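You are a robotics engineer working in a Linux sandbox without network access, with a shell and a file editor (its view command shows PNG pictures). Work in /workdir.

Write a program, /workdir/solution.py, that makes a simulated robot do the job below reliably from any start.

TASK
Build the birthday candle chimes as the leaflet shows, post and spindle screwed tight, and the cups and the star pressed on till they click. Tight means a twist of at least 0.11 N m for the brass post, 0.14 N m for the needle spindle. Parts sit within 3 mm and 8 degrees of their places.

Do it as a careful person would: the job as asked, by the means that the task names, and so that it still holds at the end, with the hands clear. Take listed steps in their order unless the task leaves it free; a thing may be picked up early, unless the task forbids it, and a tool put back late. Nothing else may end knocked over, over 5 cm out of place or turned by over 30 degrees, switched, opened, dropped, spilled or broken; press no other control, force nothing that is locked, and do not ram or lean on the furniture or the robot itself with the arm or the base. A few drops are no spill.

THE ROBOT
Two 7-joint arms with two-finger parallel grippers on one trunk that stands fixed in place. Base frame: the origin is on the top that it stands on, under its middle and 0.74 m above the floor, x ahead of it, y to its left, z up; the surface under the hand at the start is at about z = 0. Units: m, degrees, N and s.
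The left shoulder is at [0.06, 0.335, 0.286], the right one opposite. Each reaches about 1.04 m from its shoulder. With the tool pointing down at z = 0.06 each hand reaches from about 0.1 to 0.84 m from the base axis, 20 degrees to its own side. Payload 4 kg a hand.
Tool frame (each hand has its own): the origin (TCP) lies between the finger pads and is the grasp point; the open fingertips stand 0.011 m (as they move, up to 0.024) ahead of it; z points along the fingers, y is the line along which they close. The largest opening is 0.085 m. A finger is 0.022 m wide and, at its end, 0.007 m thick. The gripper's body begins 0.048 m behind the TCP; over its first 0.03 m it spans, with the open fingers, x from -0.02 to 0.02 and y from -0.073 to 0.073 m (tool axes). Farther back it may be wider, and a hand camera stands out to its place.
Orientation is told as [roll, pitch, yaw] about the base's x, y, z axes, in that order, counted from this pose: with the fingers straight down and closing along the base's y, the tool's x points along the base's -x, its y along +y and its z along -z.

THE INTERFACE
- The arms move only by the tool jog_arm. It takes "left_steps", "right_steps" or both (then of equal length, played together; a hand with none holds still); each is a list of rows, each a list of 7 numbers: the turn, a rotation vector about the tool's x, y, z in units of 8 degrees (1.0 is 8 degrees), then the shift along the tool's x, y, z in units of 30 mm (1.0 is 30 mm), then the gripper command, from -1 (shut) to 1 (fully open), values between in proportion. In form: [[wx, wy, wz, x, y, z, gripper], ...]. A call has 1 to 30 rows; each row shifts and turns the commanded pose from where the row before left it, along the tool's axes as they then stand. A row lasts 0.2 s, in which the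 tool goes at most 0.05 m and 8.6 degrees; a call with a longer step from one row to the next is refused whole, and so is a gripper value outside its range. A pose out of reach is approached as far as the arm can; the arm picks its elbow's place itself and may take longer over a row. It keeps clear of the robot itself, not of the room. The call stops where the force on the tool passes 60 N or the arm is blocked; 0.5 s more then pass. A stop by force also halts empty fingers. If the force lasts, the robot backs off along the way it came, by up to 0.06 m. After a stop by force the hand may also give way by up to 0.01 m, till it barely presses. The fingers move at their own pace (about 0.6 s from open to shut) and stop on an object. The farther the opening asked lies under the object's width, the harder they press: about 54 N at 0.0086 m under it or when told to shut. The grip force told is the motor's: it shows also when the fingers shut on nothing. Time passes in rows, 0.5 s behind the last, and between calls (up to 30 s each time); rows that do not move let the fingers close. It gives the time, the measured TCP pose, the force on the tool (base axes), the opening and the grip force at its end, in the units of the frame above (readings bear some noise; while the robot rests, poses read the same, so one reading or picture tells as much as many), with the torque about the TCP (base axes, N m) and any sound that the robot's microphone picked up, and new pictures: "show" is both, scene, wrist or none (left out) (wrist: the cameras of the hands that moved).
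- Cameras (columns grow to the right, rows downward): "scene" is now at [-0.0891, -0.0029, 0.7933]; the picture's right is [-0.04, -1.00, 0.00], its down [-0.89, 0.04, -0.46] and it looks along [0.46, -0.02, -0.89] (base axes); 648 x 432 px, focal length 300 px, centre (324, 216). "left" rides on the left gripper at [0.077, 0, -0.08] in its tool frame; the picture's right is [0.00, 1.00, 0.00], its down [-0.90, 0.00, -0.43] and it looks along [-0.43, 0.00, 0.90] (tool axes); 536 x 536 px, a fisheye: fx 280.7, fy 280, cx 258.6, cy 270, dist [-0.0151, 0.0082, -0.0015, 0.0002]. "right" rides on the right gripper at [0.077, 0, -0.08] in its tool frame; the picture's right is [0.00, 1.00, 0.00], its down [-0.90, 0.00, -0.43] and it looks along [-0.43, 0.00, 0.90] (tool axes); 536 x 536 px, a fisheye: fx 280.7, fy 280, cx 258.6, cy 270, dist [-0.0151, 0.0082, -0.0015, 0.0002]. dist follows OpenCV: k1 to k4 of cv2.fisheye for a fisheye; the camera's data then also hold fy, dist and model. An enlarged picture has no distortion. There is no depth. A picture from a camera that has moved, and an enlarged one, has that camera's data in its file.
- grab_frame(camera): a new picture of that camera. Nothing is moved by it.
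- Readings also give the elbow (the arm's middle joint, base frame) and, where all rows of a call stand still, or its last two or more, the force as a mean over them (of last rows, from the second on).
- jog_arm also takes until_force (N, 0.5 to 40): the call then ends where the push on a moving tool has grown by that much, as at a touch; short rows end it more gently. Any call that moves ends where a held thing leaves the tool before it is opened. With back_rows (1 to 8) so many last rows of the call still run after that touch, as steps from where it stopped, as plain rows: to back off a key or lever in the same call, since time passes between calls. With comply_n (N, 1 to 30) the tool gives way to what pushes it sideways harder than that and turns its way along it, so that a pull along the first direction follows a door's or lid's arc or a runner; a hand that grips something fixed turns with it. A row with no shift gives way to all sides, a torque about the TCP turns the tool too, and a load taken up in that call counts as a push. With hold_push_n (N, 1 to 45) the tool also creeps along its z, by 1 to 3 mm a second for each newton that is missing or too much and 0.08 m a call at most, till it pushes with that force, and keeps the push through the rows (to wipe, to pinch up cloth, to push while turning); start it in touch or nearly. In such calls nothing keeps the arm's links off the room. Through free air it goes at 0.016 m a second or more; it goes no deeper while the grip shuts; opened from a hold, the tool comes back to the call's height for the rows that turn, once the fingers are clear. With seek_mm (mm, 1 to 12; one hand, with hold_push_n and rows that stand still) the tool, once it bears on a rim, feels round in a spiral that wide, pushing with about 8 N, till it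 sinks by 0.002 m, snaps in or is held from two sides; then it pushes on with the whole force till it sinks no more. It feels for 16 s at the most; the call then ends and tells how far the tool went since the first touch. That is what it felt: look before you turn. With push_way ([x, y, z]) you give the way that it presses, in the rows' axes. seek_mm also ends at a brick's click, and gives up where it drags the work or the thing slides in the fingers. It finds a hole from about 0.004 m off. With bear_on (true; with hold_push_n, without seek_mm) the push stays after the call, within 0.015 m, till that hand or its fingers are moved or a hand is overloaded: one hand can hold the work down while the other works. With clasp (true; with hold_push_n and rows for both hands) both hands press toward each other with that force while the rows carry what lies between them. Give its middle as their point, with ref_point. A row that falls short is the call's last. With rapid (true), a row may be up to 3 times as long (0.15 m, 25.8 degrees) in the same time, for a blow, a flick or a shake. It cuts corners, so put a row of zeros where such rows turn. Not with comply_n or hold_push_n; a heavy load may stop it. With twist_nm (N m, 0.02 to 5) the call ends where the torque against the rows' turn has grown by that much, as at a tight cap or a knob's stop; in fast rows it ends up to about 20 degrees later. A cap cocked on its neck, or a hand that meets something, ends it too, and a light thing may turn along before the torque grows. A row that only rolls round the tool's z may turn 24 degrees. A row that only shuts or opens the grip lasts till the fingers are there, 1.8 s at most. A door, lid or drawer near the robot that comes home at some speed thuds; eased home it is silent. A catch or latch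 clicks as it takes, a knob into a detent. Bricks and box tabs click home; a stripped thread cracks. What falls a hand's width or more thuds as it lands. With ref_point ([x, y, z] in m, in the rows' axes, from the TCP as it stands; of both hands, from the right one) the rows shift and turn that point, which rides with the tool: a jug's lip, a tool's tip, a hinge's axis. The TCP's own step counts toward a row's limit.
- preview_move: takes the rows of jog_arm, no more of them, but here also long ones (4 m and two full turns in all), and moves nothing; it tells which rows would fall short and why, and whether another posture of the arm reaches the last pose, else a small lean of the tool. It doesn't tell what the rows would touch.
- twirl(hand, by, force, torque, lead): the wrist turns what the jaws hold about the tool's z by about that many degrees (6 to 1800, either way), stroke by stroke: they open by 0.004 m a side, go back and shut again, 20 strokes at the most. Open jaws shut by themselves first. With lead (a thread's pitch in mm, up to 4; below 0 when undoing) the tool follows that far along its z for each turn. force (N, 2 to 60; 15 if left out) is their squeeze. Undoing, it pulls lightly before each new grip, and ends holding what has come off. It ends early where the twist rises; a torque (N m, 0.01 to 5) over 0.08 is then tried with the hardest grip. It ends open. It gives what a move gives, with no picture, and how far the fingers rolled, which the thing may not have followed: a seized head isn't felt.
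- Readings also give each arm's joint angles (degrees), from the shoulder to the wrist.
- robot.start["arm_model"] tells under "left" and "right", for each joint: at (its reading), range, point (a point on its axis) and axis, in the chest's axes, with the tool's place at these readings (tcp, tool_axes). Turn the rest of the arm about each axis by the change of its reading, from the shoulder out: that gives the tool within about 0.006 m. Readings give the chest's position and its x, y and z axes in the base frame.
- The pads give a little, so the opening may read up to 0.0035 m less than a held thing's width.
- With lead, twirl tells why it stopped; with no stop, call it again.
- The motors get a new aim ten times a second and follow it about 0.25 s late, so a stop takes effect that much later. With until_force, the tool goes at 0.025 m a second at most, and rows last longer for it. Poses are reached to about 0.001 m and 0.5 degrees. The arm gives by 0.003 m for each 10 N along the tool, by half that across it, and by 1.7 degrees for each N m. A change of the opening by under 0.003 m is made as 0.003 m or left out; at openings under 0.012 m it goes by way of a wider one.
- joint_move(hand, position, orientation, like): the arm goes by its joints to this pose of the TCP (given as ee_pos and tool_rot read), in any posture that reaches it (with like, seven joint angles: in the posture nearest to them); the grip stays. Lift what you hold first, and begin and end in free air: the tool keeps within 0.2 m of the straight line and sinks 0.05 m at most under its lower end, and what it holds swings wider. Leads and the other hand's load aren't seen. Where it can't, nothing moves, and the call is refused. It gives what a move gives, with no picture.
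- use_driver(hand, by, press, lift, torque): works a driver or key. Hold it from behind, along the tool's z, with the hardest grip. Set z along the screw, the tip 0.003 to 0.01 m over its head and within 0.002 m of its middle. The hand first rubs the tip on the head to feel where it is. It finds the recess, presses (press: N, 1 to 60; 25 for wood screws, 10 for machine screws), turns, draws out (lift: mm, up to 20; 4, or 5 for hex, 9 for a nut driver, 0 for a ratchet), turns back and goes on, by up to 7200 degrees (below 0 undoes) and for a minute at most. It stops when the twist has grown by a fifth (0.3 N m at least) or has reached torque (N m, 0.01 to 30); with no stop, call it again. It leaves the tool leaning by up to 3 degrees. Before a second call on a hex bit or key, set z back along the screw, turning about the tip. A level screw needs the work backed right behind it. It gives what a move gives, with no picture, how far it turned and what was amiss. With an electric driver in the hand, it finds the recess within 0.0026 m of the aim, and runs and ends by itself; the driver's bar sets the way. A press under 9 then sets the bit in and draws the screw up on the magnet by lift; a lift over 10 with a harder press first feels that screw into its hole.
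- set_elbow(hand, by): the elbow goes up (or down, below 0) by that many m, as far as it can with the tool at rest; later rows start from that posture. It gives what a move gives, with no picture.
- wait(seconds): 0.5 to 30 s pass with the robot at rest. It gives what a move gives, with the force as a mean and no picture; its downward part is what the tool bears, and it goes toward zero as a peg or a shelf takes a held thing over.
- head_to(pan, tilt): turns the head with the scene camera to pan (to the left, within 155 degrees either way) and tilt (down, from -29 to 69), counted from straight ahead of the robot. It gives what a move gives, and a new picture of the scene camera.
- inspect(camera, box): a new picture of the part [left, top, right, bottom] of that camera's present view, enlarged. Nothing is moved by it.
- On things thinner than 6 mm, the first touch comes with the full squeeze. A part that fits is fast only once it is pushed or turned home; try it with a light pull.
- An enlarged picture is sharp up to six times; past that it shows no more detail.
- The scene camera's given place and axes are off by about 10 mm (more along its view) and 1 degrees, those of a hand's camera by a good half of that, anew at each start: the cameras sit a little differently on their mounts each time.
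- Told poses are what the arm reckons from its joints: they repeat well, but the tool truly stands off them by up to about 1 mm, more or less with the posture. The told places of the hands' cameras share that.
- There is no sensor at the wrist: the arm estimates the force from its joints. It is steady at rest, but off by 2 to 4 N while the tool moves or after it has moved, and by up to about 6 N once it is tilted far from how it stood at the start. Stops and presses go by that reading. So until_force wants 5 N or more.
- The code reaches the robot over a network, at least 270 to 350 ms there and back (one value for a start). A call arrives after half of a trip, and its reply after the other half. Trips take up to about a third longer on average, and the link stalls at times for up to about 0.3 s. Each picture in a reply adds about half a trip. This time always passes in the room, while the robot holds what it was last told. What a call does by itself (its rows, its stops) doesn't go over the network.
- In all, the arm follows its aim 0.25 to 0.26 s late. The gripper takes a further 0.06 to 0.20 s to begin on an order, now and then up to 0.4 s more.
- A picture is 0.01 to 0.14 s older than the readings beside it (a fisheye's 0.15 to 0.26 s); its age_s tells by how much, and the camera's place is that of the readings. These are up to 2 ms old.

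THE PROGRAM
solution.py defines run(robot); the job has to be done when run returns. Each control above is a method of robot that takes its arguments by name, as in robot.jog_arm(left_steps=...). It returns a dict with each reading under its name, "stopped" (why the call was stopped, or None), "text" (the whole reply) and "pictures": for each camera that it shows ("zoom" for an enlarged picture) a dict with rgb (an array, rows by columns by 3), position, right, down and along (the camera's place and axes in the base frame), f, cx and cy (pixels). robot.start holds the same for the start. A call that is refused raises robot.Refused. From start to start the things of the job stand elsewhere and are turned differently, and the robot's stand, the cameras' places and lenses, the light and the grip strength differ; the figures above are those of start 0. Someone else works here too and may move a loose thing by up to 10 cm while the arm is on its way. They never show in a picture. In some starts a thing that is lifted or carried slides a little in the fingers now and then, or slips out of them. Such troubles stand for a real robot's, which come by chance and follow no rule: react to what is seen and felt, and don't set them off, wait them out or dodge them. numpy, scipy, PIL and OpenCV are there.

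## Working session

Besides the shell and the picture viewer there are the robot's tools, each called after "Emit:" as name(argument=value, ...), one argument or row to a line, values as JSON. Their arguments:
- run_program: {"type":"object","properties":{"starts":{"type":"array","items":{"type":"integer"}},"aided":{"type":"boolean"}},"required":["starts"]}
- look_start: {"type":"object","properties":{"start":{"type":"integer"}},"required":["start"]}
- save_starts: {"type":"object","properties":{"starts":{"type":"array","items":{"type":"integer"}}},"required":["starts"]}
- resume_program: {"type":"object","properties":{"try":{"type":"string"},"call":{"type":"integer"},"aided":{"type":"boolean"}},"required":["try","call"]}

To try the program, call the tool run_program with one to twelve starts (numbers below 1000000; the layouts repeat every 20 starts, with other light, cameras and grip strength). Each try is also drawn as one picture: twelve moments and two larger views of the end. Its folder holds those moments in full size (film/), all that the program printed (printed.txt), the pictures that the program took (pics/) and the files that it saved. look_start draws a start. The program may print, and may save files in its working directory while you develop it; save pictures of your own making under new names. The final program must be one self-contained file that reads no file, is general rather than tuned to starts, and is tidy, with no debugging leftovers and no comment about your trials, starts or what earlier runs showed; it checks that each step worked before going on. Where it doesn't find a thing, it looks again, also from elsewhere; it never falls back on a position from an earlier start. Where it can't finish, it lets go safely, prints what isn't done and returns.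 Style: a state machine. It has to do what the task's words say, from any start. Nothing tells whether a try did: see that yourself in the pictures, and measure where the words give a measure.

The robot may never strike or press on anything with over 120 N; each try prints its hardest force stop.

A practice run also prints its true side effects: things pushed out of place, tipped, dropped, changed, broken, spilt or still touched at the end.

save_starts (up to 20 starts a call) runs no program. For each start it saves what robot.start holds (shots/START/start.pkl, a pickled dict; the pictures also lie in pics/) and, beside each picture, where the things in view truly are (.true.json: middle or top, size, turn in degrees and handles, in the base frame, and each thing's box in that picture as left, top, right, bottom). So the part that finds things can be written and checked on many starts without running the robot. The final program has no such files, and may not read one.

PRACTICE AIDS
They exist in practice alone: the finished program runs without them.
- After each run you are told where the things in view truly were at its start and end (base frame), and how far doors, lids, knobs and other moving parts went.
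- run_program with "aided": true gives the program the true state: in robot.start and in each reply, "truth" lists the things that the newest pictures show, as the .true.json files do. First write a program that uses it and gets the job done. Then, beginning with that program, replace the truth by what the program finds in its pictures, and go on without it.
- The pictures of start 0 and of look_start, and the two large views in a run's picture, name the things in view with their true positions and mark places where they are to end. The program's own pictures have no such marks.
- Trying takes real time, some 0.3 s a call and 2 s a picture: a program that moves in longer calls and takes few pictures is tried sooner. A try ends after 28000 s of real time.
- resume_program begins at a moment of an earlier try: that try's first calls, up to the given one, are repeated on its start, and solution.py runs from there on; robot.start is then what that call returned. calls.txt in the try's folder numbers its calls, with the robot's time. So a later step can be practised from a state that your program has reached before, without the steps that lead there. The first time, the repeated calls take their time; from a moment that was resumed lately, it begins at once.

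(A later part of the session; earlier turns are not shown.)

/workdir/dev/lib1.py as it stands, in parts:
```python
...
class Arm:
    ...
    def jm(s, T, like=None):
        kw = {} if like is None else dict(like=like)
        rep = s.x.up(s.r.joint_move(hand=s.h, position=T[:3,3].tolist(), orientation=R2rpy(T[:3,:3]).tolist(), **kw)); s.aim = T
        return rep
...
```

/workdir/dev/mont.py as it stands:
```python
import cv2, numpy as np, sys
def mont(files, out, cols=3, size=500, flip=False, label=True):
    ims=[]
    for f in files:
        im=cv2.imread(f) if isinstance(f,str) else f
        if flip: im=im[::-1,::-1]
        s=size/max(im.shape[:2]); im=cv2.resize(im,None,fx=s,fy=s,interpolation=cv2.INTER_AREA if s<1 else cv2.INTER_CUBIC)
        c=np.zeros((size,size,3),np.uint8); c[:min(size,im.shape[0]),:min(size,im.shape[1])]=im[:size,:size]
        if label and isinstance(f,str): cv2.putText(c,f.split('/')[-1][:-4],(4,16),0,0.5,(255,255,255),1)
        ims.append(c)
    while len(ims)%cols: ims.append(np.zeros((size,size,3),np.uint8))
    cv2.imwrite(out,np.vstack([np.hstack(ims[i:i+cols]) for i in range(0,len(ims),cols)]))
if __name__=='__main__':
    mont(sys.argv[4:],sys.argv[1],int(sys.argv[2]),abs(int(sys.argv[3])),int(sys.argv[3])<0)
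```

View /tmp/a.png

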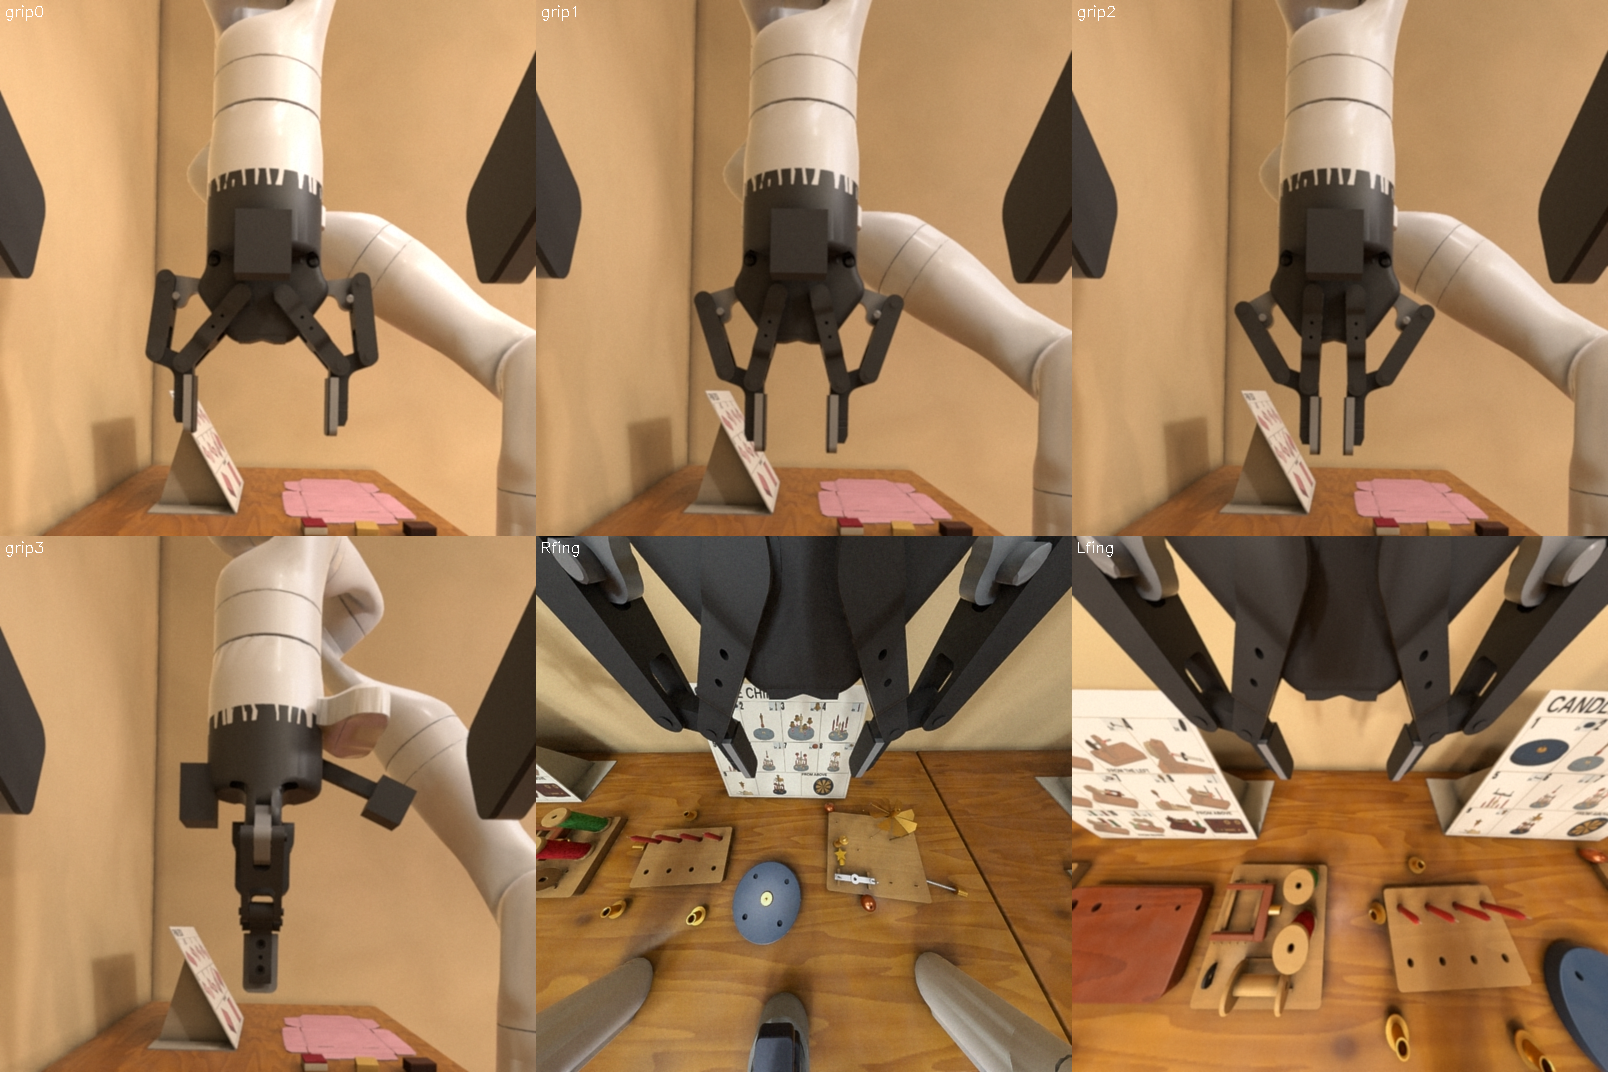

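View /tmp/b.png

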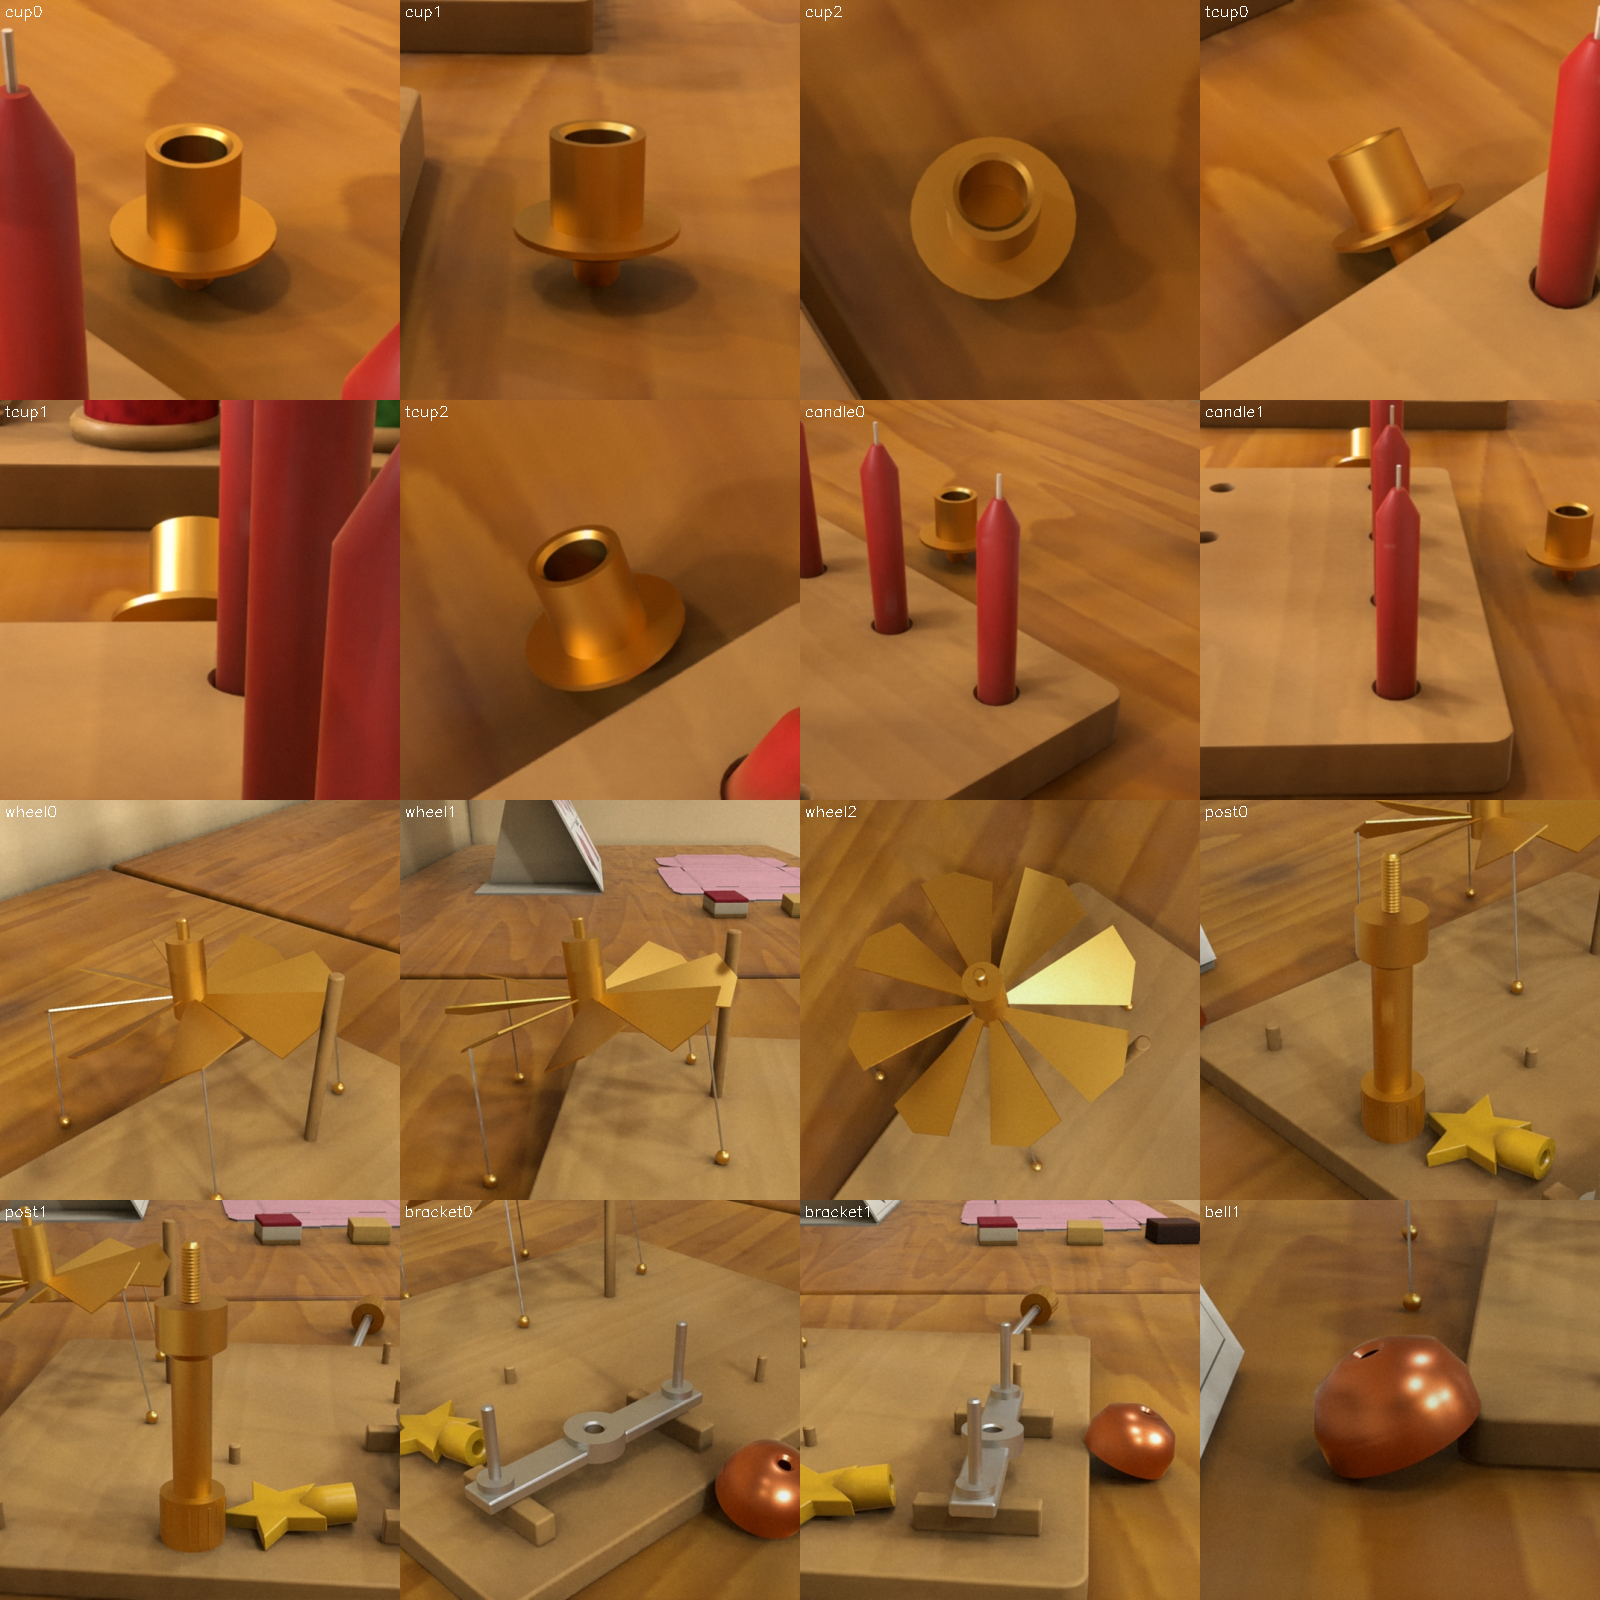

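```bash
cd /workdir; cat > dev/v0.py <<'EOF'
import cv2
import numpy as np
from scipy.spatial.transform import Rotation
MM = 0.001
X, Y, Z = np.eye(3)
inv = np.linalg.inv
norm = np.linalg.norm
def rot(axes, degrees): return Rotation.from_euler(axes, degrees, degrees=True).as_matrix()
def frame(place=(0, 0, 0), turn=None):
    pose = np.eye(4); pose[:3, 3] = place
    if turn is not None: pose[:3, :3] = turn
    return pose
def apply(pose, points): return np.asarray(points) @ pose[:3, :3].T + pose[:3, 3]
def unit(v): return v / (norm(v, axis=-1, keepdims=True) + 1e-12)
def nudge(pose, twist):
    return frame(pose[:3, 3] + twist[:3], Rotation.from_rotvec(twist[3:]).as_matrix() @ pose[:3, :3])
def between(a, b):
    return np.r_[b[:3, 3] - a[:3, 3], Rotation.from_matrix(b[:3, :3] @ a[:3, :3].T).as_rotvec()]
def line_points(a, b, gap):
    n = max(2, int(norm(b - a) / gap))
    return a + ((np.arange(n) + 0.5) / n)[:, None] * (b - a), np.tile(unit(b - a), (n, 1))

class Solid:
    CELL = 0.2 * MM
    def rasterise(self, outline):
        self.corner = outline.min(0) - 4 * self.CELL
        cells = (outline - self.corner) / self.CELL
        self.mask = np.zeros((cells.max(0)[::-1] + 5).astype(int), np.uint8)
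        cv2.fillPoly(self.mask, [np.round(cells * 16).astype(np.int32)], 1, shift=4)
        self.mask = cv2.erode(self.mask, np.ones((3, 3), np.uint8))
    def in_outline(self, a, b):
        i = np.clip((a - self.corner[0]) / self.CELL + 0.5, 0, self.mask.shape[1] - 1).astype(int)
        j = np.clip((b - self.corner[1]) / self.CELL + 0.5, 0, self.mask.shape[0] - 1).astype(int)
        return self.mask[j, i] > 0
    def hides(self, points, eye):
        points, eye = apply(self.back, points), apply(self.back, eye)
        way = unit(eye - points)
        way[np.abs(way) < 1e-9] = 1e-9
        a, b = (self.low - points) / way, (self.high - points) / way
        near = np.maximum(np.minimum(a, b).max(1), 0.4 * MM)
        far = np.minimum(np.maximum(a, b).min(1), norm(eye - points, axis=1))
        hit = far > near
        if hit.any():
            near, far = near[hit], far[hit]
            t = near[:, None] + (far - near)[:, None] * np.linspace(0.01, 0.99, int(np.clip((far - near).max() / (0.7 * MM), 3, 70)))
            hit[hit] = self.inside(points[hit, None] + t[..., None] * way[hit, None]).any(1)
        return hit

class Lathe(Solid):
    def __init__(self, profile, pose=np.eye(4), smooth=()):
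        self.profile = np.array(profile) * MM
        self.pose, self.back, self.smooth = pose, inv(pose), smooth
        self.rasterise(np.vstack([self.profile, self.profile[::-1] * [-1, 1]]) if self.profile[0, 0] == 0 else self.profile)
        r = self.profile[:, 0].max()
        self.low, self.high = np.array([-r, -r, self.profile[:, 1].min()]), np.array([r, r, self.profile[:, 1].max()])
    def inside(self, p): return self.in_outline(np.hypot(p[..., 0], p[..., 1]), p[..., 2])
    def edges(self, eye, gap):
        eye = apply(self.back, eye)
        found = []; ids=[]
        for i, (r, z) in enumerate(self.profile):
            if r > 0 and i not in self.smooth:
                a = np.linspace(0, 2 * np.pi, int(np.clip(2 * np.pi * r / gap, 8, 120)), endpoint=False)
                found.append((np.c_[r * np.cos(a), r * np.sin(a), z + 0 * a], np.c_[-np.sin(a), np.cos(a), 0 * a])); ids+= [i]*len(a)
        for i,((r0, z0), (r1, z1)) in enumerate(zip(self.profile, self.profile[1:])):
            if z1 - z0 > 0.8 * MM:
                cosine = (r0 + (r1 - r0) / (z1 - z0) * (eye[2] - z0)) / (np.hypot(eye[0], eye[1]) + 1e-9)
                if abs(cosine) < 1:
                    for a in np.arctan2(eye[1], eye[0]) + np.arccos(cosine) * np.array([-1, 1]):
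                        out = np.array([np.cos(a), np.sin(a), 0])
                        found.append(line_points(r0 * out + z0 * Z, r1 * out + z1 * Z, gap)); ids+=[i+0.5]*len(found[-1][0])
        self.ids=np.array(ids)
        points, ways = map(np.vstack, zip(*found))
        return apply(self.pose, points), ways @ self.pose[:3, :3].T

class Prism(Solid):
    def __init__(self, outline, z0, z1, pose=np.eye(4)):
        self.outline = np.array(outline) * MM
        self.pose, self.back = pose, inv(pose)
        self.rasterise(self.outline)
        self.low, self.high = np.r_[self.outline.min(0), z0 * MM], np.r_[self.outline.max(0), z1 * MM]
    def inside(self, p):
        return self.in_outline(p[..., 0], p[..., 1]) & (p[..., 2] > self.low[2]) & (p[..., 2] < self.high[2])
    def edges(self, eye, gap):
        lower, upper = (np.c_[self.outline, np.full(len(self.outline), z)] for z in (self.low[2], self.high[2]))
        pairs = [*zip(upper, np.roll(upper, 1, 0))]
        if self.high[2] - self.low[2] > 1.2 * MM:
            pairs += [*zip(lower, np.roll(lower, 1, 0)), *zip(lower, upper)]
        found=[line_points(a, b, gap) for a, b in pairs]
        self.ids=np.concatenate([[i]*len(f[0]) for i,f in enumerate(found)])
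        points, ways = map(np.vstack, zip(*found))
        return apply(self.pose, points), ways @ self.pose[:3, :3].T

class Model:
    def __init__(self, *solids): self.solids = solids
    def hides(self, pose, points, eye):
        back = inv(pose)
        points, eye = apply(back, points), apply(back, eye)
        hidden = np.zeros(len(points), bool)
        for solid in self.solids:
            hidden[~hidden] = solid.hides(points[~hidden], eye)
        return hidden
    def edges(self, pose, eye, gap):
        local = apply(inv(pose), eye)
        points, ways = map(np.vstack, zip(*(s.edges(local, gap) for s in self.solids)))
        seen = ~self.hides(np.eye(4), points, local)
        self.ids=np.vstack([np.c_[np.full(len(s.ids),k),s.ids] for k,s in enumerate(self.solids)])[seen]
        return points[seen], ways[seen]

class View:
    def __init__(self, picture, fix=np.eye(4)):
        axes = np.array([picture[k] for k in ("right", "down", "along")]).T
        self.told = frame(picture["position"], Rotation.from_matrix(axes).as_matrix())
        self.set_pose(self.told @ fix)
        self.f, self.centre = picture["f"], np.array([picture["cx"], picture["cy"]]) - 0.5
        self.rgb = picture["rgb"]
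        self.lab = cv2.cvtColor(self.rgb.astype(np.float32) / 255, cv2.COLOR_RGB2Lab)
        self.slopes = {}
    def set_pose(self, pose):
        self.pose, self.back, self.eye = pose, inv(pose), pose[:3, 3]
    def project(self, points):
        q = apply(self.back, points)
        return q[..., :2] / q[..., 2:] * self.f + self.centre
    def slope(self, blur):
        if blur not in self.slopes:
            soft = cv2.GaussianBlur(self.lab, (0, 0), blur)
            self.slopes[blur] = [cv2.Scharr(soft, -1, a, 1 - a, scale=blur / 32) for a in (1, 0)]
        return self.slopes[blur]
    def strength(self, pixels, normals, blur):
        u, v = pixels[..., 0].astype(np.float32), pixels[..., 1].astype(np.float32)
        gx, gy = (cv2.remap(g, u, v, cv2.INTER_LINEAR) for g in self.slope(blur))
        nx, ny = normals[..., :1], normals[..., 1:]
        return np.maximum(norm(gx * nx + gy * ny, axis=-1) - norm(gy * nx - gx * ny, axis=-1), 0)

def measure(model, pose, view, reach, gap, blur=1.2):
    p, w = model.edges(pose, view.eye, gap); ids=model.ids
    P, W = apply(pose, p), w @ pose[:3, :3].T
    uv = view.project(P)
    t = view.project(P + W * 1e-4) - uv
    h, wd = view.lab.shape[:2]
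    q = apply(view.back, P)
    ok = (uv > 3).all(1) & (uv < [wd - 4, h - 4]).all(1) & (norm(t, axis=1) > 0.25 * 1e-4 * view.f / q[:, 2])
    P, uv, t, q, ids = P[ok], uv[ok], unit(t[ok]), q[ok], ids[ok]
    n = t[:, ::-1] * [1, -1]
    s = np.arange(-reach, reach + 0.1, 0.5)
    e = view.strength(uv[:, None] + s[None, :, None] * n[:, None], n[:, None], blur)
    peak = np.zeros_like(e, bool); peak[:, 1:-1] = (e[:, 1:-1] >= e[:, :-2]) & (e[:, 1:-1] > e[:, 2:])
    value = peak * e / (e + 1.0) * np.exp(-0.5 * (s / (0.6 * reach)) ** 2)
    k = np.clip(value.argmax(1), 1, len(s) - 2); i = np.arange(len(k))
    a, b, c = e[i, k - 1], e[i, k], e[i, k + 1]
    off = s[k] + 0.25 * np.clip((a - c) / np.minimum(a - 2 * b + c, -1e-6), -1, 1)
    wt = peak[i, k] * b ** 2 / (b ** 2 + 0.7 ** 2)
    g = np.c_[n, -(n * q[:, :2]).sum(1) / q[:, 2]] * (view.f / q[:, 2:]) @ view.pose[:3, :3].T
    return P, g, off, wt, ids

def fit(model, pose, views, sigma, reaches=(16, 10, 6, 4, 3, 3), gap=1*MM):
    start = pose; prior = np.diag(1 / np.square(sigma))
    for reach in reaches:
        P, g, off, wt, ids = map(np.concatenate, zip(*(measure(model, pose, v, reach, gap, 1.2 if reach<8 else 2.) for v in views)))
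        J = np.c_[g, np.cross(P - pose[:3, 3], g)]
        d = np.zeros(6); e = between(start, pose)
        for _ in range(4):
            w = wt / (1 + ((off - J @ d) / (0.25 * reach)) ** 2) / 4
            H = (J.T * w) @ J
            d = np.linalg.solve(H + prior, (J.T * w) @ off - prior @ e)
        pose = nudge(pose, d)
    score = np.mean(wt * (np.abs(off) < 1.5))
    return pose, H, score

def overlay(model, pose, view, scale=2, gap=0.7*MM, img=None, col=(0,255,0)):
    im = cv2.resize(view.rgb[..., ::-1], None, fx=scale, fy=scale, interpolation=cv2.INTER_CUBIC) if img is None else img
    p, _ = model.edges(pose, view.eye, gap)
    for u, v in (view.project(apply(pose, p)) + 0.5) * scale - 0.5:
        if abs(u)<5000 and abs(v)<5000: cv2.circle(im, (int(u * 16), int(v * 16)), 12, col, -1, cv2.LINE_AA, 4)
    return im

def shape_report(model, poses, views, reach=6, gap=0.5*MM):
    rows=[]
    for pose,v in zip(poses,views):
        P,g,off,wt,ids=measure(model,pose,v,reach,gap)
        for k,s in enumerate(model.solids):
            m=ids[:,0]==k
            T=pose@s.pose; q=apply(inv(T),P[m]); gl=g[m]@T[:3,:3]
            rad=unit(q*[1,1,0])
            rows.append(np.c_[ids[m],(gl*rad).sum(1)*MM,gl[:,2]*MM,off[m],wt[m]])
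    A=np.vstack(rows)
    for key in sorted({tuple(a) for a in A[:,:2]}):
        s=model.solids[int(key[0])]
        if not isinstance(s,Lathe): continue
        a=A[(A[:,:2]==key).all(1)]; J=a[:,2:4].copy(); d=np.zeros(2)
        if key[1]%1: J[:,1]=0
        for _ in range(8):
            w=a[:,5]/(1+((a[:,4]-J@d)/1.)**2); d=np.linalg.solve((J.T*w)@J+np.eye(2)*1,(J.T*w)@a[:,4])
        print(key[0].item(),key[1].item(),np.round(s.profile[int(key[1])]/MM,2),'dr,dz',np.round(d,2),'n',len(a),'w',np.round(w.mean(),2))
EOF
cat > dev/cal0.py <<'EOF'
import sys,pickle; sys.path.insert(0,'/workdir/dev')
from v0 import *
from mont import mont
from scipy.optimize import least_squares
def base(top=20,boss=24,hr=60):
    return Model(Lathe([(0,0),(85,0),(85,top),(0,top)]), Lathe([(0,top),(15,top),(15,boss),(3,boss),(3,37),(2,38),(0,38)]),
      *[Lathe([(0,top-.1),(6.3,top-.1),(6.3,top),(0,top)],frame(rot('z',45+90*k)@[hr*MM,0,0]),smooth=(1,)) for k in range(4)])
if __name__=='__main__':
    B=base(); T=frame([0.216,0.05,0],rot('z',171)); ims=[]
    for i in range(8):
        v=View(pickle.load(open(f'runs/007_start0/Rcal{i}.pkl','rb')))
        p,H,s=fit(B,T,[v],[.01]*3+[.02]*3,(40,30,20,12,8,6,4,3,3))
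        print(np.round(between(T,p)*[1e3,1e3,1e3,57,57,57],2),s)
        ims.append(overlay(B,p,v))
    mont([ims[0],ims[5],ims[6],ims[7]],'/tmp/a.png',2,800,True)
EOF
python3 dev/cal0.py
```

```text
[ 2.07  1.4   1.43  0.05 -0.86 -0.05] 0.6567871201199211
[ 2.29 -2.01  1.4  -0.55 -0.71  0.87] 0.6626925969645234
[-0.22  2.73  1.3   0.53 -0.49  0.75] 0.6737716174041647
[-3.05  0.88  0.67  0.48  0.69  0.87] 0.6796436189622821
[-2.83 -1.94  1.14 -0.29  0.58  0.66] 0.6741193891980581
[-2.63  0.61  1.23  0.27 -0.43  0.55] 0.6429419260485435
[-3.34  1.69  2.5   0.35  0.22  1.03] 0.6097128557088854
[ 2.28  2.12 -0.02 -0.17 -1.7   0.19] 0.7077538496317725
```

View /tmp/a.png

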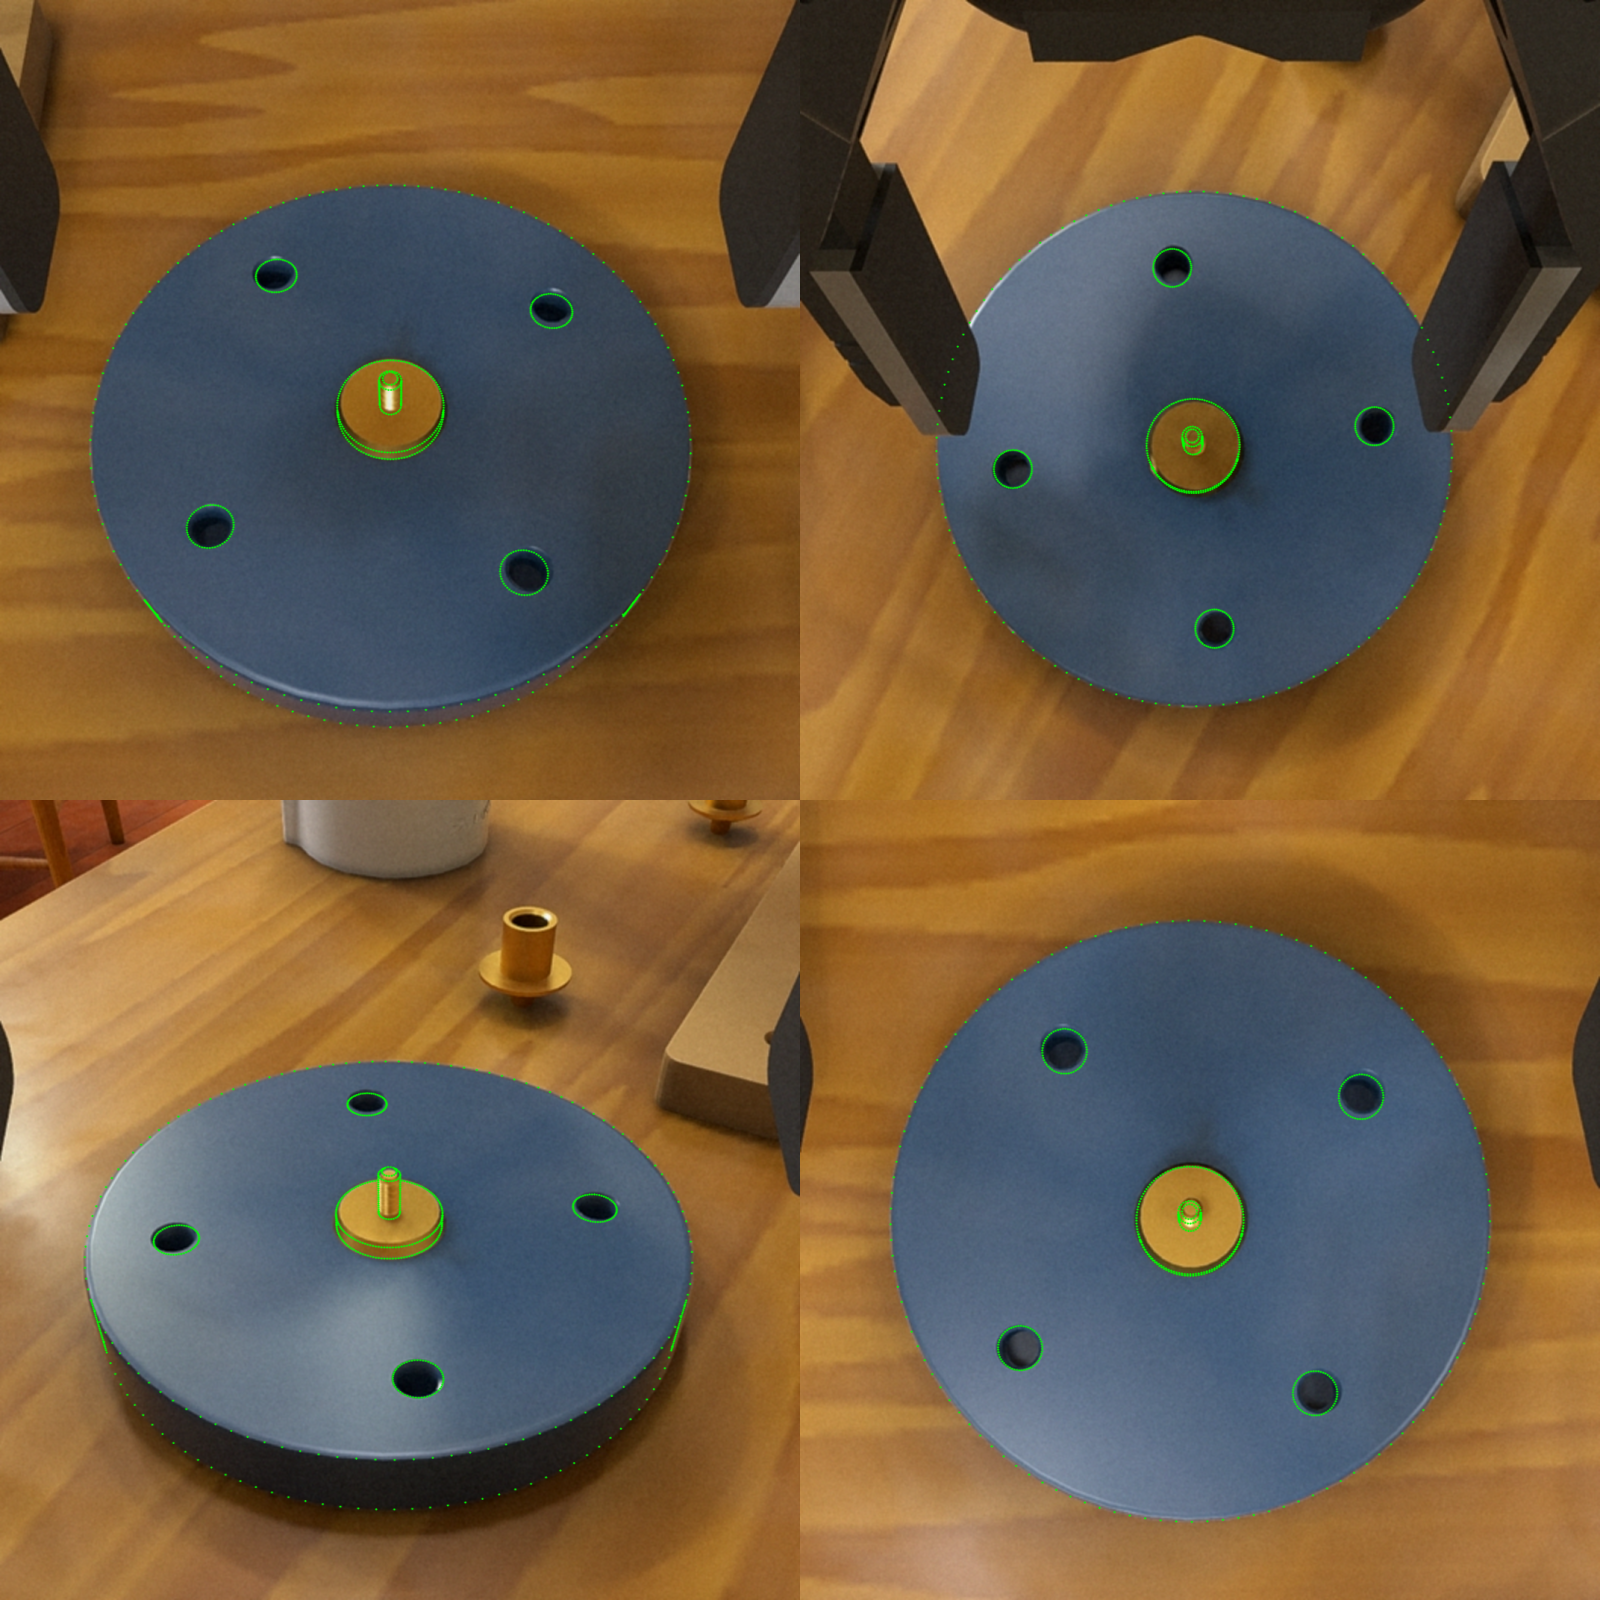

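```bash
cd /workdir; cat > dev/cal0.py <<'EOF'
import sys,pickle; sys.path.insert(0,'/workdir/dev')
from v0 import *
from mont import mont
from scipy.optimize import least_squares
def base(top=20,boss=26,hr=60):
    return Model(Lathe([(0,0),(85,0),(85,top-1.5),(84.6,top-.4),(83.5,top),(0,top)],smooth=(2,4)), Lathe([(0,top),(14,top),(14,boss),(3,boss),(3,37),(2,38),(0,38)]),
      *[Lathe([(0,top-.1),(6.,top-.1),(6.,top-0.05),(0,top-0.05)],frame(rot('z',45+90*k)@[hr*MM,0,0]),smooth=(1,)) for k in range(4)])
def handeye(views, fits):
    def res(x):
        fix=nudge(np.eye(4),x[:6]); T=frame(x[6:9],rot('z',x[9])); out=[x[:3]/0.01,x[3:6]/0.02]
        for v,(p,H) in zip(views,fits):
            pred=v.pose@inv(v.told@fix)@T
            C=inv(H)*4+np.diag([.0004]*3+[.001]*3)**2
            out.append(np.linalg.cholesky(inv(C)).T@between(p,pred))
        return np.concatenate(out)
    r=least_squares(res,np.r_[np.zeros(6),0.216,0.05,0,171],x_scale=[1e-3]*9+[.1])
    x=r.x; print('sd',np.round(np.sqrt(np.diag(inv(r.jac.T@r.jac)))*([1e3]*3+[57]*3+[1e3]*3+[1]),2))
    return nudge(np.eye(4),x[:6]),frame(x[6:9],rot('z',x[9])),x
if __name__=='__main__':
  B=base(); out={}
  for h in 'RL':
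    T=frame([0.216,0.05,0],rot('z',171)); views=[];fits=[]
    for i in range(8):
        v=View(pickle.load(open(f'runs/007_start0/{h}cal{i}.pkl','rb')))
        p,H,s=fit(B,T,[v],[.01]*3+[.02]*3,(40,30,20,12,8,6,4,3,3))
        views.append(v); fits.append((p,H))
    if h=='R': shape_report(B,[f[0] for f in fits],views)
    fix,T,x=handeye(views,fits); print(np.round(x*([1e3]*3+[57]*3+[1e3]*3+[1]),2)); out[h]=fix
    for v,(p,H) in zip(views,fits):
        print(np.round(between(T,v.told@fix@v.back@p)*[1e3,1e3,1e3,57,57,57],2), np.round(np.sqrt(np.diag(inv(H)))*[1e3,1e3,1e3,57,57,57],2))
  pickle.dump(out,open('dev/fix0.pkl','wb'))
EOF
python3 dev/cal0.py
```

```text
0.0 1.0 [85.  0.] dr,dz [-0.11 -0.38] n 220 w 0.69
0.0 1.5 [85.  0.] dr,dz [-0.37  0.  ] n 444 w 0.77
0.0 2.5 [85.  18.5] dr,dz [0.13 0.  ] n 24 w 0.92
0.0 3.0 [84.6 19.6] dr,dz [ 0.03 -0.08] n 960 w 0.88
1.0 1.0 [14. 20.] dr,dz [-0.27 -2.97] n 471 w 0.52
1.0 1.5 [14. 20.] dr,dz [0.04 0.  ] n 144 w 0.93
1.0 2.0 [14. 26.] dr,dz [ 0.09 -0.81] n 951 w 0.83
1.0 3.0 [ 3. 26.] dr,dz [ 0.03 -0.44] n 169 w 0.62
1.0 3.5 [ 3. 26.] dr,dz [0.02 0.  ] n 252 w 0.66
1.0 4.0 [ 3. 37.] dr,dz [0.05 0.35] n 292 w 0.41
1.0 4.5 [ 3. 37.] dr,dz [-1.48  0.  ] n 4 w 0.94
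1.0 5.0 [ 2. 38.] dr,dz [-0.32 -1.07] n 200 w 0.47
2.0 2.0 [ 6.   19.95] dr,dz [0.01 0.85] n 600 w 0.65
3.0 2.0 [ 6.   19.95] dr,dz [-0.12  0.58] n 600 w 0.61
4.0 2.0 [ 6.   19.95] dr,dz [-0.22  0.83] n 600 w 0.62
5.0 2.0 [ 6.   19.95] dr,dz [-0.    1.14] n 600 w 0.68
sd [0.93 0.62 0.69 0.12 0.17 0.33 0.17 0.16 0.73 0.36]
[ 1.1000e-01  1.3100e+00 -7.2000e-01  6.9000e-01 -3.5000e-01  2.5000e-01
  2.1574e+02  4.9810e+01  2.1800e+00  1.7138e+02]
[-0.01 -0.15 -0.25  0.09 -0.49  0.02] [0.15 0.08 0.23 0.18 0.18 0.17]
[ 0.29 -0.16 -0.26 -0.35 -0.19  0.11] [0.09 0.14 0.23 0.19 0.19 0.18]
[ 0.37 -0.01 -0.34  0.27 -0.25  0.05] [0.1  0.14 0.24 0.19 0.19 0.17]
[-0.12 -0.26 -0.73  0.19  0.26 -0.03] [0.11 0.14 0.25 0.19 0.19 0.16]
[-0.05 -0.13 -0.16 -0.02  0.02 -0.21] [0.15 0.08 0.25 0.18 0.19 0.15]
[-0.13  0.27  0.64 -0.26 -0.18  0.04] [0.1  0.1  0.23 0.24 0.25 0.15]
[ 0.18  0.12  0.37 -0.23 -0.25  0.01] [0.16 0.25 0.24 0.12 0.12 0.16]
[-0.1   0.17  0.1   0.1   0.12  0.05] [0.11 0.09 0.28 0.25 0.25 0.13]
sd [0.91 0.61 0.69 0.12 0.17 0.33 0.17 0.16 0.73 0.36]
[-1.7000e-01  2.6600e+00  6.1000e-01  1.4000e-01 -1.2000e-01 -6.9000e-01
  2.1690e+02  5.1380e+01  2.3400e+00  1.7129e+02]
[ 0.24 -0.17 -0.34  0.05 -0.57  0.24] [0.14 0.08 0.23 0.18 0.19 0.16]
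[ 0.37  0.34 -0.13  0.3  -0.24  0.06] [0.09 0.14 0.24 0.19 0.19 0.16]
[ 0.22 -0.06 -0.69 -0.38 -0.38  0.05] [0.1  0.14 0.23 0.19 0.19 0.16]
[ 0.37 -0.21 -0.14 -0.01 -0.07  0.  ] [0.1  0.14 0.25 0.19 0.18 0.15]
[-0.09  0.03  0.25 -0.02  0.13 -0.2 ] [0.16 0.08 0.25 0.18 0.19 0.14]
[-0.11 -0.18  0.73  0.03 -0.07  0.05] [0.1  0.1  0.22 0.23 0.24 0.16]
[-0.3   0.04 -0.57  0.19 -0.1  -0.2 ] [0.15 0.23 0.23 0.12 0.13 0.17]
[-0.25  0.14  0.16  0.03  0.19  0.04] [0.11 0.09 0.28 0.26 0.26 0.13]
```

```bash
cd /workdir; cat > dev/geo.py <<'EOF'
import sys,pickle; sys.path.insert(0,'/workdir/dev')
from v0 import *
from mont import mont
np.set_printoptions(suppress=True,linewidth=150)
FIX=pickle.load(open('dev/fix0.pkl','rb'))
def V(n,h,run='007'): return View(pickle.load(open(f'runs/{run}_start0/{n}.pkl','rb')),FIX[h])
def crop(model,p,v,m=20,col=(0,255,0)):
    im=overlay(model,p,v,3,0.8*MM); uv=v.project(apply(p,model.edges(p,v.eye,MM)[0]))*3
    a=np.maximum(uv.min(0)-m*3,0).astype(int); b=(uv.max(0)+m*3).astype(int)
    return im[a[1]:b[1],a[0]:b[0]]
M={}
M['cup']=Model(Lathe([(0,0),(3.5,0),(5,1.5),(5,12),(18,12),(18,13.5),(10,13.5),(10,33),(8.5,33),(7,31.5),(7,15),(0,15)]))
M['post']=Model(Lathe([(0,0),(10,0),(10,17),(6.5,17),(6.5,65),(11,65),(11,79),(3,79),(3,96),(2,97),(0,97)]))
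M['candle']=Model(Lathe([(0,0),(6.5,0),(6.5,74),(1.5,84),(0.7,84),(0.7,90),(0,90)]))
M['bell']=Model(Lathe([(0,0),(18,0),(17.3,7),(13,14.5),(4,20),(3,19),(3,5),(0,5)],smooth=(2,3)))
M['spindle']=Model(Lathe([(0,0),(10,0),(10,22),(2.5,22),(2.5,85),(1,88),(0,88)]))
if __name__=='__main__':
    ims=[]
    for k,T,vs,sig in [('cup',frame([0.441,0.328,0.002]),[V(f'cup{j}','L') for j in range(3)],[.003]*3+[.003]*3),
        ('post',frame([0.346,-0.143,0.014]),[V(f'post{j}','R') for j in range(3)]+[V('post1z','R','005'),V('bell1z','R','005')],[.003]*3+[.003]*3),
        ('candle',frame([0.365,0.207,0.008]),[V(f'candle{j}','L') for j in range(3)],[.003]*3+[.003]*3),
        ('bell',frame([0.468,-0.134,0.018],rot('y',23))@frame([0,0,-0.01]),[V(f'bell{j}','R') for j in range(3)]+[V('bell0z','R','005')],[.003]*3+[.3]*3),
        ('spindle',frame([0.234,-0.419,0.010],rot('yz',[97,70]))@frame([0,0,-0.044]),[V(f'spindle{j}z','R','005') for j in range(2)],[.003]*2+[.001]+[.1]*3)]:
        p,H,s=fit(M[k],T,vs,sig,(50,40,30,20,12,8,6,4,3,3)); print(k,np.round(p[:3,3]*1e3,1),np.round(p[:3,2],3),s)
        ps=[fit(M[k],p,[v],[.0003]*3+[.002]*3,(12,8,6,4))[0] for v in vs]
        shape_report(M[k],ps,vs,10)
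        ims+=[crop(M[k],q,v) for q,v in list(zip(ps,vs))[:2]]
    mont(ims,'/tmp/a.png',4,480,True)
EOF
python3 dev/geo.py
```

```text
cup [441.6 330.1   1. ] [0.001 0.001 1.   ] 0.5073356990872596
0.0 1.0 [3.5 0. ] dr,dz [ 0.37 -0.09] n 35 w 0.76
0.0 1.5 [3.5 0. ] dr,dz [0.39 0.  ] n 16 w 0.82
0.0 2.0 [5.  1.5] dr,dz [-0.32 -0.86] n 62 w 0.47
0.0 2.5 [5.  1.5] dr,dz [0.05 0.  ] n 14 w 0.74
0.0 4.0 [18. 12.] dr,dz [-0.05 -0.12] n 182 w 0.77
0.0 4.5 [18. 12.] dr,dz [0.05 0.  ] n 12 w 0.71
0.0 5.0 [18.  13.5] dr,dz [ 0.06 -0.03] n 313 w 0.86
0.0 6.0 [10.  13.5] dr,dz [ 0.05 -0.02] n 187 w 0.52
0.0 6.5 [10.  13.5] dr,dz [0.03 0.  ] n 234 w 0.76
0.0 7.0 [10. 33.] dr,dz [0.05 0.09] n 360 w 0.66
0.0 8.0 [ 8.5 33. ] dr,dz [-0.31  0.16] n 318 w 0.79
0.0 9.0 [ 7.  31.5] dr,dz [-0.05  0.3 ] n 193 w 0.89
0.0 10.0 [ 7. 15.] dr,dz [-0.08 -0.19] n 38 w 0.46
post [ 345.7 -142.5   14.3] [ 0.001 -0.004  1.   ] 0.44211260364598576
0.0 1.0 [10.  0.] dr,dz [ 0.95 -1.29] n 250 w 0.7
0.0 1.5 [10.  0.] dr,dz [1.14 0.  ] n 204 w 0.6
0.0 2.0 [10. 17.] dr,dz [ 1.03 -0.24] n 353 w 0.79
0.0 3.0 [ 6.5 17. ] dr,dz [-0.06 -0.34] n 161 w 0.55
0.0 3.5 [ 6.5 17. ] dr,dz [-0.04  0.  ] n 587 w 0.88
0.0 5.0 [11. 65.] dr,dz [-0.06  0.77] n 310 w 0.53
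0.0 5.5 [11. 65.] dr,dz [0.01 0.  ] n 270 w 0.69
0.0 6.0 [11. 79.] dr,dz [0.03 0.  ] n 549 w 0.82
0.0 7.0 [ 3. 79.] dr,dz [-0.04  0.47] n 105 w 0.54
0.0 7.5 [ 3. 79.] dr,dz [-0.12  0.  ] n 340 w 0.39
0.0 8.0 [ 3. 96.] dr,dz [-0.42  0.32] n 139 w 0.21
0.0 8.5 [ 3. 96.] dr,dz [-0.92  0.  ] n 16 w 0.51
0.0 9.0 [ 2. 97.] dr,dz [-0.15 -0.82] n 120 w 0.36
candle [366.5 208.9   6.6] [-0.001  0.     1.   ] 0.4777006333305533
0.0 1.0 [6.5 0. ] dr,dz [-0.48 -0.08] n 131 w 0.12
0.0 1.5 [6.5 0. ] dr,dz [-0.02  0.  ] n 774 w 0.73
0.0 2.0 [ 6.5 74. ] dr,dz [ 0.1  -0.05] n 185 w 0.4
0.0 2.5 [ 6.5 74. ] dr,dz [0.01 0.  ] n 88 w 0.71
0.0 3.0 [ 1.5 84. ] dr,dz [-0.79 -1.26] n 47 w 0.4
0.0 4.0 [ 0.7 84. ] dr,dz [ 0.02 -1.27] n 16 w 0.62
0.0 4.5 [ 0.7 84. ] dr,dz [0. 0.] n 66 w 0.95
0.0 5.0 [ 0.7 90. ] dr,dz [-0.09 -0.05] n 24 w 0.49
bell [ 464.  -134.7    7.8] [0.379 0.046 0.924] 0.5911663832704013
0.0 1.0 [18.  0.] dr,dz [0.03 0.02] n 249 w 0.89
0.0 1.5 [18.  0.] dr,dz [0.47 0.  ] n 89 w 0.5
0.0 2.5 [17.3  7. ] dr,dz [-0.01  0.  ] n 132 w 0.17
0.0 3.5 [13.  14.5] dr,dz [1.45 0.  ] n 84 w 0.41
0.0 4.0 [ 4. 20.] dr,dz [-0.32  0.21] n 200 w 0.56
0.0 5.0 [ 3. 19.] dr,dz [-0.34 -0.25] n 112 w 0.53
spindle [ 218.2 -464.1   16.4] [ 0.352  0.914 -0.204] 0.45124140199657947
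0.0 1.0 [10.  0.] dr,dz [-0.81  1.52] n 128 w 0.45
0.0 1.5 [10.  0.] dr,dz [0.21 0.  ] n 176 w 0.32
0.0 2.0 [10. 22.] dr,dz [ 0.02 -0.03] n 220 w 0.43
0.0 3.0 [ 2.5 22. ] dr,dz [-0.69 -1.63] n 33 w 0.49
0.0 3.5 [ 2.5 22. ] dr,dz [-0.16  0.  ] n 504 w 0.8
0.0 4.0 [ 2.5 85. ] dr,dz [0.01 0.4 ] n 29 w 0.06
0.0 4.5 [ 2.5 85. ] dr,dz [0.27 0.  ] n 24 w 0.45
0.0 5.0 [ 1. 88.] dr,dz [-0.14  1.41] n 22 w 0.41
```

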